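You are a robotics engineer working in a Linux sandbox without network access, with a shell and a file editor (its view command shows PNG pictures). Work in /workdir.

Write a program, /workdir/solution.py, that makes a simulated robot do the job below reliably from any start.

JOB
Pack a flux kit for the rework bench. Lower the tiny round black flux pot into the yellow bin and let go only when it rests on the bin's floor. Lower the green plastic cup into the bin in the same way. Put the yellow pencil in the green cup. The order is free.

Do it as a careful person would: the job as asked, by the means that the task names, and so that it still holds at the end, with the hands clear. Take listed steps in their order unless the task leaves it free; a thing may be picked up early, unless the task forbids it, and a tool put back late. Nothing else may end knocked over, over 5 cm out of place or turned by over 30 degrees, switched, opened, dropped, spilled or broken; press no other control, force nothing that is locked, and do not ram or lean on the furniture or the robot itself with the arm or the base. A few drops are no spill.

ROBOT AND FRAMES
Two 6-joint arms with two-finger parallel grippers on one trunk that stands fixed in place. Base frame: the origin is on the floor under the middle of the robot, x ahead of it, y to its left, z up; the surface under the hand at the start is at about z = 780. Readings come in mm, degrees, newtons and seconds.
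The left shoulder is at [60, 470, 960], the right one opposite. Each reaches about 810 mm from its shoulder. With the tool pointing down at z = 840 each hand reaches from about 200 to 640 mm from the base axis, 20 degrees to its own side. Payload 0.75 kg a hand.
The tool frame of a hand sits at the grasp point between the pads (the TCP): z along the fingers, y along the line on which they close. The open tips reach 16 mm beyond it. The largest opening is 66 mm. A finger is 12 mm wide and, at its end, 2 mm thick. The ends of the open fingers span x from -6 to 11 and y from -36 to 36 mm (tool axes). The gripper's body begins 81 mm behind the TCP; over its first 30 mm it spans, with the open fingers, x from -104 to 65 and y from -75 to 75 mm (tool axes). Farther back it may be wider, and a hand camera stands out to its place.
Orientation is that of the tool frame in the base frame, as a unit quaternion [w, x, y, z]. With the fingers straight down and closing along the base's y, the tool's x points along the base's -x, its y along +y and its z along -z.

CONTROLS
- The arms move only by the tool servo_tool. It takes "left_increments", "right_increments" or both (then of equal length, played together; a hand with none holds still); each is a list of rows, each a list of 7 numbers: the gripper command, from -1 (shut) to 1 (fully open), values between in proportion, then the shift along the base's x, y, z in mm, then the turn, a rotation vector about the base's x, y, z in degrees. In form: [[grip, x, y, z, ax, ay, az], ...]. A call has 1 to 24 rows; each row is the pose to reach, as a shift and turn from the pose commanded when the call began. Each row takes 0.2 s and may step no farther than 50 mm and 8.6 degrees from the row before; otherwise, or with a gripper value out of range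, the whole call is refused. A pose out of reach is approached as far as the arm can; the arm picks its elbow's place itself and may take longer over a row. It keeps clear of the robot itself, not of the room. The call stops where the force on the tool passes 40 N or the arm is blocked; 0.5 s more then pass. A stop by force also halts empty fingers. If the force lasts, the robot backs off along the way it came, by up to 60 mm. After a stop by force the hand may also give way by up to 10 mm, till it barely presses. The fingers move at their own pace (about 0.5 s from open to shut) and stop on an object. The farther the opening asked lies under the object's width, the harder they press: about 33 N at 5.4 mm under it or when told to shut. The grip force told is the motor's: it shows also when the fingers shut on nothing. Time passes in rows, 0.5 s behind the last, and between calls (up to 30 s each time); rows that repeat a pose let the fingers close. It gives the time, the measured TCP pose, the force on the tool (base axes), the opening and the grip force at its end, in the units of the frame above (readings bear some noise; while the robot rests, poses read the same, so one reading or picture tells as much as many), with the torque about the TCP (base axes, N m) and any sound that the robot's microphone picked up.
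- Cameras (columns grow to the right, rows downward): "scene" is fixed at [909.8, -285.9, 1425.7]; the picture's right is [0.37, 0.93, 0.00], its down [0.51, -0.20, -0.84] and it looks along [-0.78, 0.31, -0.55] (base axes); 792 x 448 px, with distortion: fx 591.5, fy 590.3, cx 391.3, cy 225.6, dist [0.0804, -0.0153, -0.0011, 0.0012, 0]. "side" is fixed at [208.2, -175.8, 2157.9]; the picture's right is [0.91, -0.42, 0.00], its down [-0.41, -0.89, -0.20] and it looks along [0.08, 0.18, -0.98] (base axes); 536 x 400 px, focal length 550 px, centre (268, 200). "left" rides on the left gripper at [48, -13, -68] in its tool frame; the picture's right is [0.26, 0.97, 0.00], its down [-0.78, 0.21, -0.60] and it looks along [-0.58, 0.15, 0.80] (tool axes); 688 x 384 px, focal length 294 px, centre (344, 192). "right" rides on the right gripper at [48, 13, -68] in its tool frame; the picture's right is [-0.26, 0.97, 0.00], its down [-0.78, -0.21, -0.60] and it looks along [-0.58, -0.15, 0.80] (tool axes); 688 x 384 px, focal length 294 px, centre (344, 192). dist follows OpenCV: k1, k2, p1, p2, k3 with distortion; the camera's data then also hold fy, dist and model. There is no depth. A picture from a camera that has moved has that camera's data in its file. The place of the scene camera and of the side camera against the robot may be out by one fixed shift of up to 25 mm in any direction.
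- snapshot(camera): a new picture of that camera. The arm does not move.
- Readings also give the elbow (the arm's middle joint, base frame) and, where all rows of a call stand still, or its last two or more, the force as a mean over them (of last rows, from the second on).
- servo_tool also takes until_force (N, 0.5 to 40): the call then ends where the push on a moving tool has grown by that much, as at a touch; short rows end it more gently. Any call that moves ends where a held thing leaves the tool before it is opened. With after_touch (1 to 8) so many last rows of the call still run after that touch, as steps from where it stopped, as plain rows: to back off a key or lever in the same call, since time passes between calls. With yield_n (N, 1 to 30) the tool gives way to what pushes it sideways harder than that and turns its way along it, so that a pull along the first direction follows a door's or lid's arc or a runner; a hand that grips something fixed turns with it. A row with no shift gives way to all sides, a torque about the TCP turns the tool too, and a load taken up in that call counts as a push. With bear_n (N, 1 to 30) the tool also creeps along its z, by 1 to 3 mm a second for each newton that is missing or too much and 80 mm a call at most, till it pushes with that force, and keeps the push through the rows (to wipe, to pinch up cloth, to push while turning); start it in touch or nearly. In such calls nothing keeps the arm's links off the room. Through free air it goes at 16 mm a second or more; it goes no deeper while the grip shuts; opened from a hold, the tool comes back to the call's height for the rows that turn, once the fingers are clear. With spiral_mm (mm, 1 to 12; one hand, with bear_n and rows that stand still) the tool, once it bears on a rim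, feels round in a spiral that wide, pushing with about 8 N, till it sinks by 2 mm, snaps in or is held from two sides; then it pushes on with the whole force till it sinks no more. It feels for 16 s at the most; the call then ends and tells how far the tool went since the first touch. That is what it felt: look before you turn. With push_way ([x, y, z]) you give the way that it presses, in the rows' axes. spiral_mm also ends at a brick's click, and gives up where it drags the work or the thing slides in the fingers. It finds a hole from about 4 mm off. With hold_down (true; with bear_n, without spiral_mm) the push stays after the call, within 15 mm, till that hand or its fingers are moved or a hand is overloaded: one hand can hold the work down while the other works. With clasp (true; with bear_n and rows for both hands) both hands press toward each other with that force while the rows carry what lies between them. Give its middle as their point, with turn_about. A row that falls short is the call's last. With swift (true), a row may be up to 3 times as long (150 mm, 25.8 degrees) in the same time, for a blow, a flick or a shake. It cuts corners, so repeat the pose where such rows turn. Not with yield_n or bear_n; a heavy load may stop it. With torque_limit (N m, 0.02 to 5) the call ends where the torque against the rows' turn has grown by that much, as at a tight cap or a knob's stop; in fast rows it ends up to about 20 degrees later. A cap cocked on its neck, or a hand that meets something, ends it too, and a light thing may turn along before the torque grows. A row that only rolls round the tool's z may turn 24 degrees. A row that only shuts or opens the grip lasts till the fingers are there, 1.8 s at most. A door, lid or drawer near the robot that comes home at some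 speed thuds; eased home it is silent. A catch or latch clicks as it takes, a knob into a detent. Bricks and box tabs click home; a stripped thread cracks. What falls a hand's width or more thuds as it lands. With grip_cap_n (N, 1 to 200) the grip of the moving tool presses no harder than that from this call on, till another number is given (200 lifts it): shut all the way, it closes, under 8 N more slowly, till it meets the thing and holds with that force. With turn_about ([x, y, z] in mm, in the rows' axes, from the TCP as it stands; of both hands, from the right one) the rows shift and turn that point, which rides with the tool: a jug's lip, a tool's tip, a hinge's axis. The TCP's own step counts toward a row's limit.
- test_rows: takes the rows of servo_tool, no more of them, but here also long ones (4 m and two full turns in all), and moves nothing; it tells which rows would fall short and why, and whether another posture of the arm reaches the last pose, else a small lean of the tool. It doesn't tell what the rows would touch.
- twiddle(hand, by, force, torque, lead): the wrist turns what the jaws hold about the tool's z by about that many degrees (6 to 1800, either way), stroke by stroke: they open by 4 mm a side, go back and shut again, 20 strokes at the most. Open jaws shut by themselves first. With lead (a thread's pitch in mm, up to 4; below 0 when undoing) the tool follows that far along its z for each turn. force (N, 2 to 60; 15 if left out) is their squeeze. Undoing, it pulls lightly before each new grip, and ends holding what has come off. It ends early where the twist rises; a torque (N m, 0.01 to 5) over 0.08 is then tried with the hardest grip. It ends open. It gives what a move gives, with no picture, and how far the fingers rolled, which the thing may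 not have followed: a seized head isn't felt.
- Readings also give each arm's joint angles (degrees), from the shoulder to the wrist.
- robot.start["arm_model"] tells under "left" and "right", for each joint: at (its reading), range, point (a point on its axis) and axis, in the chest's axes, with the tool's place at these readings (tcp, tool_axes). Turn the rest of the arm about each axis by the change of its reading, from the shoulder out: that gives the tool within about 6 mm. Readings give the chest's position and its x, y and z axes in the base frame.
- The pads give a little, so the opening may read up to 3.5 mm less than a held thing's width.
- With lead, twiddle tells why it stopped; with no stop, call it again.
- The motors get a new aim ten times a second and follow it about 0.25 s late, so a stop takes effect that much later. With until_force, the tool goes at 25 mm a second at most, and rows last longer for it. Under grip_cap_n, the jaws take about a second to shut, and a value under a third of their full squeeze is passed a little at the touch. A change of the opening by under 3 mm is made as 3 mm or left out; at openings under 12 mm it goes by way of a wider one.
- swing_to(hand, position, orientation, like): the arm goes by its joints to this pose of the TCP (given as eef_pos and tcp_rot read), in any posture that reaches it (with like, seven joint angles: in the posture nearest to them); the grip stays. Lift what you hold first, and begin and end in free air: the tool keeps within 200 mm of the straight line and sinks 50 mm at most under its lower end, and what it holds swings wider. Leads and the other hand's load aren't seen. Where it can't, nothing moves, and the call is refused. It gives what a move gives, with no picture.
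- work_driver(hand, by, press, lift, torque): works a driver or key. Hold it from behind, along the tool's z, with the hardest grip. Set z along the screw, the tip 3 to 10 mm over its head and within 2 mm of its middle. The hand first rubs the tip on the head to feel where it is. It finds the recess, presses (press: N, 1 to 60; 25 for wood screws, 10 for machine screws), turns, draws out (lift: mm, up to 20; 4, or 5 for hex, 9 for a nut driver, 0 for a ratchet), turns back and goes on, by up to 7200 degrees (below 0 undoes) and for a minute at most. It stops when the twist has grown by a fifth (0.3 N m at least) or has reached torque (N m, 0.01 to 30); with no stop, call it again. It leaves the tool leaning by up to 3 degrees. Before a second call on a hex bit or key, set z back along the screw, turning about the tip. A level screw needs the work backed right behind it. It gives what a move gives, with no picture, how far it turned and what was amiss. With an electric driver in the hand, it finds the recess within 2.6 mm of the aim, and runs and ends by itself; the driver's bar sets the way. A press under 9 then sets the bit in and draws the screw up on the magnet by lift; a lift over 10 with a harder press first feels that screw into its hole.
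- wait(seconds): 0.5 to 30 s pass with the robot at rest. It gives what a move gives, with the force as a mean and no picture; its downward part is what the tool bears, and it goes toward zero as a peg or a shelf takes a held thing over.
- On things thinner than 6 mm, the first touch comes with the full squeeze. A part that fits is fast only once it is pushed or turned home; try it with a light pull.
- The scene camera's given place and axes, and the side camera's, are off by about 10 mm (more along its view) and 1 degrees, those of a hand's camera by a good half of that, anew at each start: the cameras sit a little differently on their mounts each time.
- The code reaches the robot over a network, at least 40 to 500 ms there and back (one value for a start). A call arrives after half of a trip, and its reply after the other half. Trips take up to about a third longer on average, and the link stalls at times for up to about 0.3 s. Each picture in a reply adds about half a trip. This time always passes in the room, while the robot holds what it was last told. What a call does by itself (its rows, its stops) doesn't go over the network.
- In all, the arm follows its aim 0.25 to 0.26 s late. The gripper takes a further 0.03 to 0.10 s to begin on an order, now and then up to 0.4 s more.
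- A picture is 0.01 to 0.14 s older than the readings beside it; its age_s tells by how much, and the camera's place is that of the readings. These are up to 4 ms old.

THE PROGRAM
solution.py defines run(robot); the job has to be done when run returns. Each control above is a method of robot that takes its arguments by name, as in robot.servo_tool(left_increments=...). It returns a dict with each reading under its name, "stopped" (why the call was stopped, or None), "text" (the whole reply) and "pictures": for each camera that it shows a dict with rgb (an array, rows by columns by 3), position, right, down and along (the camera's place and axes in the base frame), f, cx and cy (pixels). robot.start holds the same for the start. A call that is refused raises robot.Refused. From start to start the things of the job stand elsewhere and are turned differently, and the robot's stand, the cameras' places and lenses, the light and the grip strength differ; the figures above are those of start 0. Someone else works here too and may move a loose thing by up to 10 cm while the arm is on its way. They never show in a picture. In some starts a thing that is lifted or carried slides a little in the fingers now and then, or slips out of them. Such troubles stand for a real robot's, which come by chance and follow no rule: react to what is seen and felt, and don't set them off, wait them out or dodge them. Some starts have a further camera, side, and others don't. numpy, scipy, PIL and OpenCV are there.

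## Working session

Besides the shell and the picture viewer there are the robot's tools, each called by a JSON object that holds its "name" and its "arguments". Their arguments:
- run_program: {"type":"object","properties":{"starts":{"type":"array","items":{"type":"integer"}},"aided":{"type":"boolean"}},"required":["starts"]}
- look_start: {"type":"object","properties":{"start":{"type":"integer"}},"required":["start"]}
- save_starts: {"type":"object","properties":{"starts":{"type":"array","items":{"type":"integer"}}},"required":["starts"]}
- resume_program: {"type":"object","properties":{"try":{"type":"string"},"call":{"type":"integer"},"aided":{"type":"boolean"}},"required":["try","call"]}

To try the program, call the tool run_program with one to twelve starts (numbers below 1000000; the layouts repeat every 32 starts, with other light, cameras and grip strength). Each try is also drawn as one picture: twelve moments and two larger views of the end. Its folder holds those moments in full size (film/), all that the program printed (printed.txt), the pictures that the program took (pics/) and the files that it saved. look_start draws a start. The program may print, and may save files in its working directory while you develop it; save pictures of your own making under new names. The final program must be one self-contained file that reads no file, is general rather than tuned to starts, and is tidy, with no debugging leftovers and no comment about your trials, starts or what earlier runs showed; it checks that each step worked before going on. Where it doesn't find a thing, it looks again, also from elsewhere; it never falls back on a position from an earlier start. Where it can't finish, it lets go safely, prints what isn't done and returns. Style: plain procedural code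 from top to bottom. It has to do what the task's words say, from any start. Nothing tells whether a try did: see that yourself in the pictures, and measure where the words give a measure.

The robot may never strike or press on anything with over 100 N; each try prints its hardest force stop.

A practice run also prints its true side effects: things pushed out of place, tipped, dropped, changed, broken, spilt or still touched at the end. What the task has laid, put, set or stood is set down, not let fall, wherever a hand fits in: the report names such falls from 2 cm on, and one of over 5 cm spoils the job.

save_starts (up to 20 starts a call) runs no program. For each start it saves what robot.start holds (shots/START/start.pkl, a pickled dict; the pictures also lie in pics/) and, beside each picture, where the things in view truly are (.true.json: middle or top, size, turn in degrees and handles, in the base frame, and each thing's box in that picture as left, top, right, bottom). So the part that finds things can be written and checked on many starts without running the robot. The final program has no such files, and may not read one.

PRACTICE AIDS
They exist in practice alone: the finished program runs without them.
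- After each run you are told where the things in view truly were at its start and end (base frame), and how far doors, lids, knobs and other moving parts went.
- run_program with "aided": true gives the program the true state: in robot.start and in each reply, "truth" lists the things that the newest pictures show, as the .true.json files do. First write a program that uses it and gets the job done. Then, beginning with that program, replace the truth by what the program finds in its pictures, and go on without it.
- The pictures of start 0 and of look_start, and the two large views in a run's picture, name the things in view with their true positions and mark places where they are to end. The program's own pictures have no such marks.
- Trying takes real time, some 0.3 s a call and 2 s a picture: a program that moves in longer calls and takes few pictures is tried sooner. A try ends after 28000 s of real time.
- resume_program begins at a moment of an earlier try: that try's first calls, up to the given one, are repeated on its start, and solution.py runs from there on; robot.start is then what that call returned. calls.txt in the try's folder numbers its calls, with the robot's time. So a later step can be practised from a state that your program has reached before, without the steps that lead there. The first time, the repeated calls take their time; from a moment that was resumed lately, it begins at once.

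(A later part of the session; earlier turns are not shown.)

```bash
cd /workdir && cat src/a_core.py src/b_cam.py
```

```text
"""Pack a flux kit: flux pot and green cup into the yellow bin, pencil into the cup.

Both hand cameras survey the table; these views calibrate the arms and show where the things are. Each thing is
looked at again from close by before it is gripped, the pot and the cup are let go only when they are felt to rest
on the bin's floor, and every step is checked in a picture and tried again if it did not work.

Units are mm and degrees, in the base frame. A pose is a pair (rotation matrix, position).
"""
import itertools

import cv2
import numpy as np
from scipy.ndimage import map_coordinates, percentile_filter
from scipy.optimize import least_squares, minimize
from scipy.spatial.distance import cdist
from scipy.spatial.transform import Rotation

HANDS = ("right", "left")
JOINTS = [0, 1, 3, 4, 5, 6]          # the six real joints among the seven that are read
UP = np.array([0.0, 0.0, 1.0])
TABLE = 780.0
SAFE = TABLE + 160                   # whatever stays above this clears all things on the near part of the table
MAX_GAP = 66.0
NOTHING = np.zeros((0, 3))

arms = {}     # per hand: link lengths, limits, calibration, last grip command, what it holds, level of its travel
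state = {}    # the robot and its latest reply
world = {}    # where the things were last seen


# ---------------------------------------------------------------- kinematics

def turn(axis, degrees):
    """Rotation matrices about the x, y or z axis; degrees may be an array."""
    vector = np.radians(np.asarray(degrees, float))[..., None] * np.eye(3)["xyz".index(axis)]
    return Rotation.from_rotvec(vector.reshape(-1, 3)).as_matrix().reshape(vector.shape + (3,))


def facing(yaw, pitch=0.0, roll=0.0):
    """Tool orientation: fingers down, leaning back by pitch about the closing line, turned by yaw."""
    return turn("z", yaw) @ turn("y", pitch) @ turn("x", roll) @ np.diag([-1.0, 1.0, -1.0])


def unit(vector):
    return vector / np.linalg.norm(vector, axis=-1, keepdims=True)


def heading(degrees):
    return turn("z", degrees)[..., 0]


def read_arm(start, hand):
    model = start["arm_model"][hand]
    point = np.array(model["point"])
    upper = point[3] - point[1]
    return {"sign": model["axis"][0][2],
            "shoulder": point[1] + np.round(start["chest position"]),
            "upper": np.linalg.norm(upper),
            "bend": np.degrees(np.arccos(unit(upper)[2])) - model["at"][1],
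            "fore": np.linalg.norm(point[5] - point[3]),
            "hand": np.linalg.norm(model["tcp"] - point[5]),
            "limits": np.array(model["range"])[JOINTS],
            "offsets": np.zeros(6), "mount": np.zeros(6), "grip": 1.0, "holds": None, "load": NOTHING, "level": SAFE}


def forward(hand, joints):
    """Tool poses for joint angles."""
    arm, q = arms[hand], np.moveaxis(np.asarray(joints, float), -1, 0)
    plane = turn("z", arm["sign"] * q[0])
    upper = plane @ turn("y", q[1] + arm["bend"])
    fore = plane @ turn("y", q[1] + q[2] - 90)
    tool = fore @ turn("x", arm["sign"] * q[3]) @ turn("y", q[4]) @ turn("x", arm["sign"] * q[5]) @ turn("y", 90)
    return tool, (arm["shoulder"] + arm["upper"] * upper[..., 2] + arm["fore"] * fore[..., 0]
                  + arm["hand"] * tool[..., 2])


def inverse(hand, rotation, position):
    """Joint angles for tool poses, and the room left to the limits of joints and reach."""
    arm = arms[hand]
    wrist = position - arm["hand"] * rotation[..., 2] - arm["shoulder"]
    span, a, b = np.linalg.norm(wrist, axis=-1), arm["upper"], arm["fore"]
    azimuth = np.degrees(np.arctan2(wrist[..., 1], wrist[..., 0]))
    lean = np.degrees(np.arccos(wrist[..., 2] / span)
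                      - np.arccos(np.clip((a * a + span ** 2 - b * b) / (2 * a * span), -1, 1)))
    fold = np.degrees(np.arccos(np.clip((span ** 2 - a * a - b * b) / (2 * a * b), -1, 1)))
    fore = turn("z", azimuth) @ turn("y", lean + fold - 90)
    m = np.swapaxes(fore, -1, -2) @ rotation @ turn("y", -90)
    joints = np.stack([arm["sign"] * azimuth, lean - arm["bend"], fold + arm["bend"],
                       arm["sign"] * np.degrees(np.arctan2(m[..., 1, 0], -m[..., 2, 0])),
                       np.degrees(np.arccos(np.clip(m[..., 0, 0], -1, 1))),
                       arm["sign"] * np.degrees(np.arctan2(m[..., 0, 1], m[..., 0, 2]))], -1)
    read = joints - arm["offsets"]
    room = np.minimum(read - arm["limits"][:, 0], arm["limits"][:, 1] - read).min(-1)
    return joints, np.minimum.reduce([room, joints[..., 4] - 15, (a + b - span) / 2])


def corrected(hand, joints, rotation, position, offsets):
    """Poses reckoned from the motors, moved to where the joints' zero offsets truly put them."""
    told_rotation, told_position = forward(hand, joints)
    true_rotation, true_position = forward(hand, joints + offsets)
    change = true_rotation @ np.swapaxes(told_rotation, -1, -2)
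    return change @ rotation, true_position + np.einsum("...ij,...j->...i", change, position - told_position)


def read_joints(hand):
    return np.array(state["reply"][hand + "_joint angles"])[JOINTS]


def read_pose(hand):
    w, x, y, z = state["reply"][hand + "_tcp_rot"]
    return Rotation.from_quat([x, y, z, w]).as_matrix(), np.array(state["reply"][hand + "_eef_pos"])


def tool_pose(hand):
    return corrected(hand, read_joints(hand), *read_pose(hand), arms[hand]["offsets"])


def finger_gap(hand):
    return state["reply"][hand + "_finger_gap"]


def other_hand(hand):
    return HANDS[hand == "right"]


# ---------------------------------------------------------------- hand cameras and self-calibration

# Cross-sections of a finger: z along the tool, its span in x, inner and outer face from the pad plane.
FINGER = np.array([[16, -2, 8.5, 0, 2], [10, -4, 10, 0, 4], [3, -6.5, 11.5, 0.5, 7], [-3, -8.5, 13, 1, 9.5],
                   [-10, -11, 15, 1, 13], [-18, -15, 18, 1, 18], [-26, -20, 22, 2, 23], [-34, -24, 26, 2, 27],
                   [-46, -29, 29, 3, 29], [-60, -25, 25, 3, 28], [-72, -20, 20, 3, 27]])
# Points on the outline of a fingertip as its camera sees it: x, distance from the pad plane, z.
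TIP_OUTLINE = np.array([[x, -0.25, 16] for x in (0.3, 3.3, 6.3)]
                       + [[-1.73 - 0.324 * k, -0.25 + 0.085 * k, 16 - k] for k in (2, 6, 10, 14)]
                       + [[8.28 + 0.217 * k, 0.89 + 0.39 * k, 16 - k] for k in (2, 6, 10, 14)])


def finger_corners(gap, side):
    return np.array([[x, side * (gap / 2 + y), z] for z, x0, x1, y0, y1 in FINGER
                     for x in (x0, x1) for y in (y0, y1)])


def seated(rotation, position, mount):
    return rotation @ Rotation.from_rotvec(mount[:3], degrees=True).as_matrix(), position + rotation @ mount[3:]


def camera_pose(view, calibration=None):
    """True pose of the camera of a view; its columns are the picture's right, down and along."""
    arm = arms[view["hand"]]
    offsets, mount = calibration or (arm["offsets"], arm["mount"])
    return seated(*corrected(view["hand"], view["joints"], *view["told"], offsets), mount)


def project(view, points):
    """Pixels of base-frame points, and their depths."""
    rotation, position = view["pose"]
    local = (points - position) @ rotation
    return local[..., :2] / np.maximum(local[..., 2:], 5.0) * view["f"] + view["centre"], local[..., 2]


def sample(image, pixels, mode="nearest"):
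    return map_coordinates(image, np.moveaxis(pixels, -1, 0)[::-1], order=1, mode=mode)


def outline_mask(view, points, grow=0):
    """Pixels covered by the convex hull of base-frame points."""
    mask = np.zeros(view["rgb"].shape[:2], np.uint8)
    pixels, depth = project(view, points)
    if (depth > 5).any():
        hull = cv2.convexHull(np.round(np.clip(pixels, -6000, 6000) * 8).astype(np.int32))
        cv2.fillConvexPoly(mask, hull, 1, shift=3)
    if grow:
        mask = cv2.dilate(mask, cv2.getStructuringElement(cv2.MORPH_ELLIPSE, (2 * grow + 1,) * 2))
    return mask > 0


def place_view(view, margin=7):
    """Works out where a view was taken from and which of its pixels the fingers leave free."""
    hand = view["hand"]
    view["pose"] = camera_pose(view)
    view["tool"] = rotation, position = corrected(hand, view["joints"], *view["read"], arms[hand]["offsets"])
    left, right = (outline_mask(view, position + finger_corners(view["gap"], side) @ rotation.T, margin)
                   for side in (-1, 1))
    view["free"] = ~(left | right)


def make_view(hand, picture):
    view = {"hand": hand, "rgb": np.asarray(picture["rgb"], np.uint8), "f": picture["f"],
            "centre": np.array([picture["cx"], picture["cy"]]) - 0.5,
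            "told": (np.array([picture["right"], picture["down"], picture["along"]]).T,
                     np.array(picture["position"])),
            "joints": read_joints(hand), "read": read_pose(hand), "gap": finger_gap(hand)}
    place_view(view)
    return view


def table_grid(low, high, z, pitch):
    x, y = np.meshgrid(np.arange(low[0], high[0], pitch), np.arange(low[1], high[1], pitch), indexing="ij")
    return np.dstack([x, y, np.full(x.shape, z)])


def laid_flat(view, image, free, grid):
    """An image as seen from straight above on a grid, and a weight: 0 where unseen, more where seen from near."""
    pixels, depth = project(view, grid)
    pixels = pixels.astype(np.float32)
    seen = cv2.remap(free.astype(np.float32), pixels, None, cv2.INTER_LINEAR) > 0.99
    sight = view["pose"][1] - grid
    distance = np.linalg.norm(sight, axis=-1)
    weight = seen * (depth > 20) * np.clip(sight[..., 2] / distance, 0, 1) ** 2 * 250 / np.maximum(distance, 150)
    return cv2.remap(image, pixels, None, cv2.INTER_LINEAR, borderMode=cv2.BORDER_REPLICATE), weight


def table_spots(view):
    """Distinct spots of a view laid flat on the table: their places, their sight lines in camera axes, their looks."""
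    grid = table_grid((100, -700), (900, 700), TABLE, 1.5)
    free = cv2.erode(view["free"].astype(np.uint8), np.ones((15, 15), np.uint8))
    flat, weight = laid_flat(view, cv2.cvtColor(view["rgb"], cv2.COLOR_RGB2GRAY), free, grid)
    sift = cv2.SIFT_create(contrastThreshold=0.008)
    found = {key.pt: key for key in sift.detect(flat, (weight > 0.05).astype(np.uint8))}.values()
    keys, looks = sift.compute(flat, [cv2.KeyPoint(*key.pt, key.size, 0, key.response, key.octave) for key in found])
    spots = grid[0, 0] + 1.5 * np.array([(key.pt[1] - 0.25, key.pt[0] - 0.25, 0) for key in keys]).reshape(-1, 3)
    return spots, (project(view, spots)[0] - view["centre"]) / view["f"], looks


def match_views(group):
    """Rows of (view, other view, x, y, other x, other y): sight lines to one spot, up to 20 for each pair of views."""
    rows, seen = [np.zeros((0, 6))], [table_spots(view) for view in group]
    for (i, (spots, here, looks)), (j, (others, there, other_looks)) in itertools.combinations(enumerate(seen), 2):
        if min(len(spots), len(others)) < 10:
            continue
        alike = unit(looks) @ unit(other_looks).T * (cdist(spots, others) < 110)
        mate, best = alike.argmax(1), alike.max(1)
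        rivals = (1 - alike < 1.5 * (1 - best[:, None])).sum(1) - 1
        sure = (best > 0.85) & (rivals == 0) & (alike.argmax(0)[mate] == np.arange(len(mate)))
        if sure.sum() < 10:
            continue
        a, b = here[sure], there[mate[sure]]
        _, fits = cv2.findEssentialMat(a, b, np.eye(3), cv2.RANSAC, 0.999, 1.2 / group[i]["f"])
        if fits is not None and fits.sum() >= 10:
            kept = np.c_[np.tile([i, j], (len(a), 1)), a, b][fits.ravel() > 0]
            rows.append(kept[::len(kept) // 20 + 1])
    return np.vstack(rows)


def finger_outline(group):
    """Signed distance in pixels from the outline of the fingers, which are dark in all views."""
    red = np.percentile([view["rgb"][..., 0] for view in group], 70, axis=0)
    dark = (red < np.percentile(red, [25, 60]).mean()).astype(np.uint8)
    outside, inside = (cv2.distanceTransform(mask, cv2.DIST_L2, 5) for mask in (1 - dark, dark))
    return cv2.GaussianBlur(outside - inside, (0, 0), 0.8)


def softened(errors, scale):
    """Errors whose squares grow only slowly beyond the scale, so that outliers count little."""
    return np.sign(errors) * scale * np.sqrt(np.log1p((errors / scale) ** 2))


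def calibrate(views):
    """Fits the joints' zero offsets and the cameras' seats so that the sight lines of all views meet,
    meet on the table where they show it, and the fingertips appear where they are seen.
    Returns how many matches bear this out: within the views of either hand or between the two, whichever is least."""
    groups = [[view for view in views if view["hand"] == hand] for hand in HANDS]
    matches = match_views(groups[0] + groups[1])
    if len(matches) < 60:
        return 0
    which = matches[:, :2].astype(int).T
    sights = unit(np.stack([np.c_[matches[:, k:k + 2], np.ones(len(matches))] for k in (2, 4)]))
    stacks = [{"hand": hand, "joints": np.array([view["joints"] for view in group]),
               "told": [np.array([view["told"][k] for view in group]) for k in (0, 1)]}
              for hand, group in zip(HANDS, groups)]
    outlines = [finger_outline(group) for group in groups]
    spread = np.r_[np.tile([2, 0.5, 0.5, 3, 3, 3, 0.4, 0.4, 0.4, 5, 5, 5], 2), 0.5]

    def misses(x):
        poses = [camera_pose(stack, (y[:6], y[6:])) for stack, y in zip(stacks, x[:24].reshape(2, 12))]
        rotation, position = (np.concatenate(part) for part in zip(*poses))
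        (a, b), (p, q) = np.einsum("knij,knj->kni", rotation[which], sights), position[which]
        normal = np.cross(a, b)
        square = np.maximum((normal ** 2).sum(1), 1e-6)
        s, t = ((np.cross(q - p, d) * normal).sum(1) / square for d in (b, a))
        pixel = np.maximum(np.hypot(s, t), 150.0) / views[0]["f"]
        height = (p + s[:, None] * a + q + t[:, None] * b)[:, 2] / 2 - TABLE - x[24]
        return ((q - p) * normal).sum(1) / np.sqrt(square) / pixel, height, np.sqrt(square) / pixel

    def tip_misses(view, outline, mount):
        tips = np.vstack([(TIP_OUTLINE + [0, view["gap"] / 2, 0]) * [1, side, 1] for side in (-1, 1)])
        seat = dict(view, pose=seated(*view["told"], mount))
        return sample(outline, project(seat, view["read"][1] + tips @ view["read"][0].T)[0])

    def residuals(x, flat, scale):
        miss, height, weight = misses(x)
        tips = [tip_misses(group[0], outline, y[6:])
                for group, outline, y in zip(groups, outlines, x[:24].reshape(2, 12))]
        return np.r_[softened(np.r_[miss, (height * weight)[flat]], scale),
                     2 * softened(np.concatenate(tips), 2 * scale), 2 * x / spread]

    x, flat = np.zeros(25), np.zeros(len(matches), bool)
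    for scale, band in ((8, 0), (2, 0), (0.8, 8), (0.6, 3), (0.6, 2), (0.6, 0)):
        x = least_squares(residuals, x, args=(flat, scale), x_scale=spread, ftol=1e-5, max_nfev=25).x
        miss, height, weight = misses(x)
        near = (abs(miss) < 1.5) & (weight > 0.1)
        if band and near.any():
            levels = np.arange(-band, band + 0.1, 0.5) if band > 3 else np.zeros(1)
            level = max(levels, key=lambda z: (abs(height[near] - z) < 2.0).sum())
            flat = near & (abs(height - level) < min(band, 3))
    for hand, y in zip(HANDS, x[:24].reshape(2, 12)):
        arms[hand]["offsets"], arms[hand]["mount"] = y[:6], y[6:]
    for view in views:
        place_view(view)
    return np.bincount((which >= len(groups[0])).sum(0)[abs(miss) < 1], minlength=3).min()
```

```bash
cd /workdir && cat src/c_see.py
```

```text
# ---------------------------------------------------------------- the things and how they are found

# Walls of the bin in its own frame (x0, x1, y0, y1, z0, z1); its low front lies towards -y.
BIN_BOXES = np.array([[-73.5, 73.5, -116, 116, 0, 3], [-73.5, -70, -116, 116, 0, 125], [70, 73.5, -116, 116, 0, 125],
                      [-73.5, 73.5, 112, 116, 0, 125], [-73.5, 73.5, 100, 116, 110, 125],
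                      [-73.5, 73.5, -116, -112, 0, 65], [-73.5, -60, -116, -112, 0, 125],
                      [60, 73.5, -116, -112, 0, 125]], float)
BIN_FLOOR = TABLE + 4
CUP_HEIGHT, CUP_TOP, CUP_FOOT, CUP_FLOOR = 105.0, 34.8, 25.3, 3.0
POT_HEIGHT, POT_RADIUS = 18.0, 10.5
PENCIL_LENGTH, PENCIL_RADIUS = 83.0, 3.7
MAP = np.array([[150.0, -640.0], [760.0, 640.0]])     # the part of the table that the hands work over
PALE = 4.8                # log brightness that paper and mats pass, and the pot does not


def circle(radius, z, count=24):
    return radius * heading(np.arange(count) * 360 / count) + z * UP


SHAPES = {"bin": [np.array(list(itertools.product(*box.reshape(3, 2)))) for box in BIN_BOXES],
          "cup": [np.vstack([circle(CUP_FOOT, 0), circle(CUP_TOP, CUP_HEIGHT, 40)])],
          "pot": [np.vstack([circle(POT_RADIUS - 0.8, 0), circle(POT_RADIUS, POT_HEIGHT)])],
          "pencil": [np.vstack([circle(radius, x, 6) for radius, x in ((PENCIL_RADIUS, -PENCIL_LENGTH / 2),
                               (PENCIL_RADIUS, PENCIL_LENGTH / 2 - 7), (1.5, PENCIL_LENGTH / 2))])[:, ::-1]
                     + PENCIL_RADIUS * UP]}


def pencil_points(ends):
    return np.vstack([end + circle(PENCIL_RADIUS, 0, 6) for end in ends])


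def placed(points, place):
    """Points of a thing's own frame in the base frame; a place is (x, y, z of its foot, yaw)."""
    return points @ turn("z", place[3]).T + place[:3]


def local(points, place):
    return (points - place[:3]) @ turn("z", place[3])


def tints(view):
    """Per pixel, how much it looks like each thing: for the bin and the cup from -1 (no) to 1 (yes)."""
    if "tints" not in view:
        red, green, blue = np.moveaxis(cv2.GaussianBlur(view["rgb"].astype(np.float32), (0, 0), 0.7), -1, 0)
        ruddy, sunny = np.log((red + 4) / (green + 4)), np.log((green + 4) / (blue + 4))
        cup = np.clip(np.minimum.reduce([(np.where(red < 50, 0.25, 0.12) * sunny - ruddy) / 0.15, (sunny + 0.05) / 0.1,
                                         (120 - green) / 20, (90 - red) / 20]), -1, 1)
        cup[(cup < 0) & (red < 30)] *= 0.2
        yellow = np.minimum.reduce([(sunny - 1.95 * ruddy - 0.27) / 0.15, (ruddy + 0.15) / 0.1, (red - 40) / 10])
        warm, light = np.log((red + 20) / (blue + 20)), np.log(green + 12)
        view["tints"] = {"bin": np.clip(yellow, -1, 1) * (cup < 0), "cup": cup, "warm": warm, "light": light,
                         "ground": np.maximum(warm, np.minimum(3 * (light - PALE), 0.7)),      # wood, bin, paper or mat
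                         "yellow": np.log(np.maximum(green - blue, 0) + 12)}
    return view["tints"]


def over_bin(points):
    return (abs(local(points, world["bin"])[..., :2]) < (70, 112)).all(-1)


def unhidden(view, level):
    """The pixels of a view in which neither the fingers nor the bin or the cup cover what lies at a level."""
    free = view["free"].copy()
    for name in {"bin", "cup"} & set(world):
        for part in SHAPES[name]:
            if TABLE + part[:, 2].max() > level:
                free &= ~outline_mask(view, placed(part, world[name]), 3)
    return free


def blur(image, sigma):
    return cv2.GaussianBlur(image.astype(np.float32), (0, 0), sigma)


def coverage(name, place, scenes):
    """How much of a thing's colour its outline at a place takes in, and how much of that outline is in sight."""
    parts = [placed(part, place) for part in SHAPES[name]]
    found = seen = 0.0
    for view, tint, free in scenes:
        mask = np.zeros(tint.shape, np.uint8)
        for part in parts:
            mask |= outline_mask(view, part)
        found += cv2.mean(tint, mask)[0] * cv2.countNonZero(mask)
        seen += cv2.countNonZero(mask & free)
    return found, seen


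def scene_of(name, view):
    """A view with a thing's tint in it; the pot and the pencil are told from what lies round their last place."""
    tint, free = tints(view), view["free"]
    if name in ("bin", "cup"):
        image, free = tint[name], free & ((tint["bin"] <= 0) | (name == "bin"))
    else:
        near = outline_mask(view, placed(SHAPES[name][0], world[name]), 45) & free
        near = near if near.any() else free
        if name == "pot":
            image = 2 - 4 * tint["warm"] / max(np.percentile(tint["warm"][near], 75), 0.25)
            image = np.minimum(image, (np.percentile(tint["light"][near], 75) + 0.5 - tint["light"]) / 0.2)
        else:
            image = (tint["yellow"] - np.median(tint["yellow"][near]) - 0.3) / 0.15
    return view, (np.clip(image, -1, 1) * free).astype(np.float32), free.astype(np.uint8)


def fit_outline(name, place, scenes, step):
    """Moves a place until the thing's outline covers its colour best in all views."""
    free = [0, 1, 3] if name in ("bin", "pencil") else [0, 1]

    def shifted(x):
        return place + x @ np.eye(4)[free]

    simplex = np.vstack([np.zeros(len(free)), step * np.diag([1, 1, 0.5][:len(free)])])
    best = minimize(lambda x: -coverage(name, shifted(x), scenes)[0], simplex[0], method="Nelder-Mead",
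                    options={"initial_simplex": simplex, "xatol": step / 30, "fatol": np.inf, "maxfev": 150})
    return shifted(best.x)


def find_vessel(name, group, low, high):
    """The place of the bin or the cup within a rectangle of the table, or None."""
    scenes = [scene_of(name, view) for view in group]
    size = {"bin": 40.0, "cup": 10.0}[name]
    total, weights = 0.0, 0.2
    for height in (30, 60, 90):
        grid = table_grid(np.array(low) - 3 * size, np.array(high) + 3 * size, TABLE + height, 4.0)
        for view, tint, free in scenes:
            flat, weight = laid_flat(view, tint, free, grid)
            total, weights = total + flat * weight, weights + weight
    votes = blur(total / weights, size / 4)
    x, y = grid[np.unravel_index(votes.argmax(), votes.shape)][:2]
    seeds = [np.array([x, y, TABLE, yaw]) for yaw in (range(0, 360, 45) if name == "bin" else [0])]
    if name in world:
        seeds.append(np.r_[world[name][:2], TABLE, world[name][3]])
    fits = [fit_outline(name, seed, scenes, 15 + size / 4) for seed in seeds]
    place = fit_outline(name, max(fits, key=lambda fit: coverage(name, fit, scenes)[0]), scenes, 4.0)
    found, seen = coverage(name, place, scenes)
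    return place if seen > 1500 and found > 0.3 * seen else None


def silhouette(view, points):
    """Spots along the outline of a convex thing in a view, and the directions across it in the picture."""
    pixels = project(view, points)[0]
    corners = cv2.convexHull(pixels.astype(np.float32), returnPoints=False).ravel()
    spots, across = [], []
    for a, b in zip(corners, np.roll(corners, 1)):
        side = pixels[b] - pixels[a]
        count = int(min(np.linalg.norm(side), 600) / 3) + 1
        spots.append(points[a] + (np.arange(count)[:, None] + 0.5) / count * (points[b] - points[a]))
        across.append(np.tile(unit(side[::-1] * [1, -1]), (count, 1)))
    return np.vstack(spots), np.vstack(across)


def edge_contrast(view, spots, across, width):
    """How sharply the colour changes across outlines at each of their spots, from 0 to 1."""
    pixels = project(view, spots)[0]
    light, warm = (sample(image, pixels + width * across) - sample(image, pixels - width * across)
                   for image in (tints(view)["light"], tints(view)["warm"]))
    return np.tanh(np.hypot(light, 2 * warm) / 0.4)


def edge_strength(view, spots, across, width):
    """The mean contrast of outlines, as far as they are in sight."""
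    seen = sample(view["free"].astype(np.float32), project(view, spots)[0], "constant")
    return (edge_contrast(view, spots, across, width) * seen).sum(-1) / (seen.sum(-1) + 10)


def level_shifts(reach):
    return np.array(list(itertools.product(*[range(-reach, reach + 1)] * 2, [0])))


def fit_edges(name, place, view):
    """Shifts a place by up to a centimetre so that the thing's outline lies on the edges in a close view.
    Returns None where no sharp outline with the thing's colour in it is there."""
    for step, reach, width in ((1.0, 10, 3.0), (0.3, 5, 1.5)):
        spots, across = silhouette(view, placed(SHAPES[name][0], place))
        shifts = step * level_shifts(reach)
        strength = edge_strength(view, spots + shifts[:, None], across, width)
        place = place + np.r_[shifts[strength.argmax()], 0]
    found, seen = coverage(name, place, [scene_of(name, view)])
    return place if strength.max() > 0.45 and found > -0.2 * seen else None


def fit_held_cup(near, afar, load):
    """The points of a held cup in the tool frame, turned and slid so that it lies on the edges in the views of the
    hand that holds it and of the other hand. The latter view may be out by a small shift."""
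    rotation, position = near["tool"]
    likely = np.array([4, 10, 4, 5, 1.5, 5, 4, 4, 4])       # it turns most easily about the closing line
    random, fits = np.random.default_rng(0), []

    def moved(points, x):
        return points @ Rotation.from_rotvec(-x[..., :3], degrees=True).as_matrix() + x[..., None, 3:6]

    def strength(view, mean, x, width):
        shape = position + moved(load, mean) @ rotation.T
        spots, across = silhouette(view, shape)
        if view is near:
            spots, across = (np.vstack(part)[::2] for part in zip((spots, across), silhouette(view, shape[24:])))
        spots = Rotation.from_rotvec(-mean[:3], degrees=True).apply((spots - position) @ rotation - mean[3:6])
        spots = position + moved(spots, x) @ rotation.T + (view is afar) * x[:, None, 6:]
        return edge_strength(view, spots, across, width)

    for pivot in (-15, 0, 15):
        mean, spread = pivot * np.eye(9)[1], np.diag(likely ** 2)
        for width in (10, 8, 6, 5, 4, 3, 2, 2):
            x = random.multivariate_normal(mean, spread, 600)
            scores = (strength(near, mean, x, width) + strength(afar, mean, x, 0.7 + 0.35 * width)
                      - 0.003 * ((x / likely) ** 2).sum(1))
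            best = x[np.argsort(scores)[-30:]]
            mean, spread = best.mean(0), 1.6 * np.cov(best.T)
        fits.append((scores.max(), mean))
    score, x = max(fits, key=lambda fit: fit[0])
    return moved(load, x) if score > 1.25 else load


def bin_has_moved(view):
    """Whether much more yellow lies within the bin's outline at another place than at its last one."""
    scenes = [(view, np.maximum(tint, 0), free) for _, tint, free in [scene_of("bin", view)]]
    before = coverage("bin", world["bin"], scenes)[0]
    after = coverage("bin", fit_outline("bin", world["bin"], scenes, 30.0), scenes)[0]
    return after > state["alarm"] * before + 50


def orange_in_cup(view):
    """The pixels within the cup's rim, and how orange each pixel is: that is the pencil's colour in the cup's shade."""
    opening = outline_mask(view, placed(circle(CUP_TOP - 4, CUP_HEIGHT), world["cup"])) & view["free"]
    red, green, blue = np.moveaxis(np.log(blur(view["rgb"], 1.0) + 10), -1, 0)
    return opening, red - green - 0.2 * (green - blue)


def pencil_in_cup(view):
    opening, orange = orange_in_cup(view)
    return opening.any() and np.percentile(orange[opening], 98) > 0.03


def fit_held_pencil(view, ends):
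    """The ends of a held pencil in the tool frame, swung down about the grip if it shows so in front of the cup."""
    rotation, position = view["tool"]
    opening, orange = orange_in_cup(view)
    butt = outline_mask(view, position + pencil_points(ends[:1]) @ rotation.T, 10)
    tint = np.where(orange > 0.07, 1, -0.5) * (opening & ~butt)
    grip, swings = ends[0] + 10 * unit(ends[1] - ends[0]), np.r_[0, 21:52:3]
    swung = grip + (ends - grip) @ turn("y", swings * np.sign(ends[1, 0] - ends[0, 0]))
    covered = [tint[outline_mask(view, position + pencil_points(pair) @ rotation.T)].sum() for pair in swung]
    return swung[np.argmax(covered - 2 * swings)]


def standing_out(tint, rank, group, grid, level):
    """Top views of how a tint differs from its percentile nearby, of that percentile, and of the views' weight."""
    total, around, weights = 0.0, 0.0, 1e-3
    for view in group:
        flat, weight = laid_flat(view, tints(view)[tint], unhidden(view, level), grid)
        weight *= (level == TABLE) | over_bin(grid)
        coarse, seen = flat[3::7, 3::7], weight[3::7, 3::7] > 0
        if seen.any():
            filled = np.where(seen, coarse, blur(coarse * seen, 4) / np.maximum(blur(seen, 4), 1e-4))
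            ground = cv2.resize(percentile_filter(filled, rank, size=11), flat.shape[::-1])
            total, around, weights = total + (flat - ground) * weight, around + ground * weight, weights + weight
    return tuple(np.broadcast_to(image, grid.shape[:2]) for image in (total / weights, around / weights, weights))


def blobs(image, level, grid):
    """For each patch above a level: its middle, the direction, length and width of its extent, and its mask."""
    count, labels, stats, _ = cv2.connectedComponentsWithStats((image > level).astype(np.uint8))
    for label in range(1, count):
        if 120 < stats[label, cv2.CC_STAT_AREA] < 1500:
            points = grid[labels == label][:, :2]
            middle = points.mean(0)
            axes = np.linalg.svd(points - middle, full_matrices=False)[2]
            low, high = np.percentile((points - middle) @ axes.T, [0.5, 99.5], axis=0)
            yield middle + (low[0] + high[0]) / 2 * axes[0], axes[0], *(high - low + 1), labels == label


def has_pot_outline(place, group):
    """Whether the pot's outline, at or near a place, lies on edges nearly all round in the views that show it."""
    dullest = []
    for view in group:
        spots, across = silhouette(view, placed(SHAPES["pot"][0], place))
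        seen = sample(unhidden(view, place[2]).astype(np.float32), project(view, spots)[0], "constant") > 0.5
        if seen.mean() > 0.6:
            contrast = edge_contrast(view, spots[seen] + level_shifts(6)[:, None], across[seen], 1.5)
            dullest.append(np.percentile(contrast, 20, axis=1))
    return bool(dullest) and np.mean(dullest, 0).max() > 0.55


def dark_spots(tint, longest, group, grid, level):
    """Scores and places of dark, colourless spots of the pot's size.
    They are also tried with their thin parts taken off, as the edge of a mat or a lead may run into them."""
    warm, around, weights = standing_out(tint, 70, group, grid, level)
    light = standing_out("light", 50, group, grid, level)[0]
    if level == TABLE:
        spot = np.clip(-warm / np.maximum(around, 0.25), -1, 1)
    else:
        spot = np.clip(2 * np.minimum(-light, 0.9 - warm - around), 0, 1)
    for thin in (1, 13):
        disc = cv2.getStructuringElement(cv2.MORPH_ELLIPSE, (thin, thin))
        for middle, _, length, width, mask in blobs(cv2.morphologyEx(blur(spot, 1.0), cv2.MORPH_OPEN, disc), 0.4, grid):
            distance = np.linalg.norm(grid[..., :2] - middle, axis=-1)
            ring = (distance > 19) & (distance < 26) & (weights > 0.05)
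            if 16 < width < 27 and length < longest and ring.sum() > 450 and light[mask].mean() < 0.05:
                yield (spot[distance < 8].mean() - np.percentile(abs(spot[ring]), 65) - 0.01 * (length - width)
                       - 3 * max(0.4 - around[ring].mean(), 0) * (level == TABLE)), np.r_[middle, level, 0]


def find_pot(group, low, high, level):
    """The place of the pot: a dark spot with its outline, on the table's wood or on the bin's floor.
    On paper or a mat it takes three views, in which it comes out round, to tell it from other dark spots."""
    grid = table_grid(low, high, level + POT_HEIGHT / 2, 1.0)
    spots = list(dark_spots("warm", 40, group, grid, level))
    if len(group) > 2:
        spots += dark_spots("ground", 32, group, grid, level)
    spots.sort(key=lambda spot: -spot[0])
    return next((place for score, place in spots if score > 0.3 and has_pot_outline(place, group)), None)


def find_pencil(group, low, high):
    """The place of the pencil, a light yellow stripe of its size; the yaw leads from its blunt end to its point."""
    grid = table_grid(low, high, TABLE + PENCIL_RADIUS, 1.0)
    yellow = standing_out("yellow", 50, group, grid, TABLE)[0]
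    light, around, _ = standing_out("light", 50, group, grid, TABLE)
    bright = light + np.maximum(around - PALE, 0)
    best, place = 0.3, None
    for middle, way, length, width, mask in blobs(blur(yellow, 0.8), 0.33, grid):
        ring = (cv2.dilate(mask.astype(np.uint8), np.ones((21, 21), np.uint8)) > 0) & (blur(mask, 2) < 0.02)
        if abs(length - PENCIL_LENGTH) < 12 and 4 < width < 13 and bright[mask].mean() > 0.15:
            score = yellow[mask].mean() - abs(yellow[ring]).mean()
            along = (grid[mask][:, :2] - middle) @ way
            ends = [yellow[mask][sign * along > length / 2 - 8].sum() for sign in (1, -1)]
            way = way if ends[0] < ends[1] else -way
            if score > best:
                best, place = score, np.r_[middle, TABLE, np.degrees(np.arctan2(way[1], way[0]))]
    return place


def map_clutter(group):
    """Distances over the table from whatever else lies on it; the wider such a thing, the higher it is taken to be."""
    grid = table_grid(*MAP, TABLE, 4.0)
    flats = [laid_flat(view, np.dstack([tints(view)["warm"], tints(view)["light"]]), unhidden(view, TABLE), grid)
             for view in group]
    colours, weights = (np.array(part) for part in zip(*flats))
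    warm, light = np.median(colours[(weights > 0.1) & (abs(grid[..., 0] - 400) < 100)], axis=0)
    wood = (colours[..., 0] > 0.6 * warm) & (colours[..., 1] < light + 0.4)
    other = (weights * wood).sum(0) < 0.22 * weights.sum(0)
    for name, reach in (("pot", (22, 22)), ("pencil", (55, 14))):
        if name in world:
            other &= (abs(local(grid, world[name])[..., :2]) > reach).any(-1)
    other = cv2.morphologyEx(other.astype(np.uint8), cv2.MORPH_CLOSE, np.ones((3, 3), np.uint8))
    other = cv2.medianBlur(other, 3)
    state["clutter"] = []
    for height, core in ((22, 1), (62, 9)):
        mask = cv2.erode(other, np.ones((core, core), np.uint8))
        outside, inside = (cv2.distanceTransform(part, cv2.DIST_L2, 5) for part in (1 - mask, mask))
        state["clutter"].append((TABLE + height, 4 * np.clip(outside - inside, -50, 50)))
```

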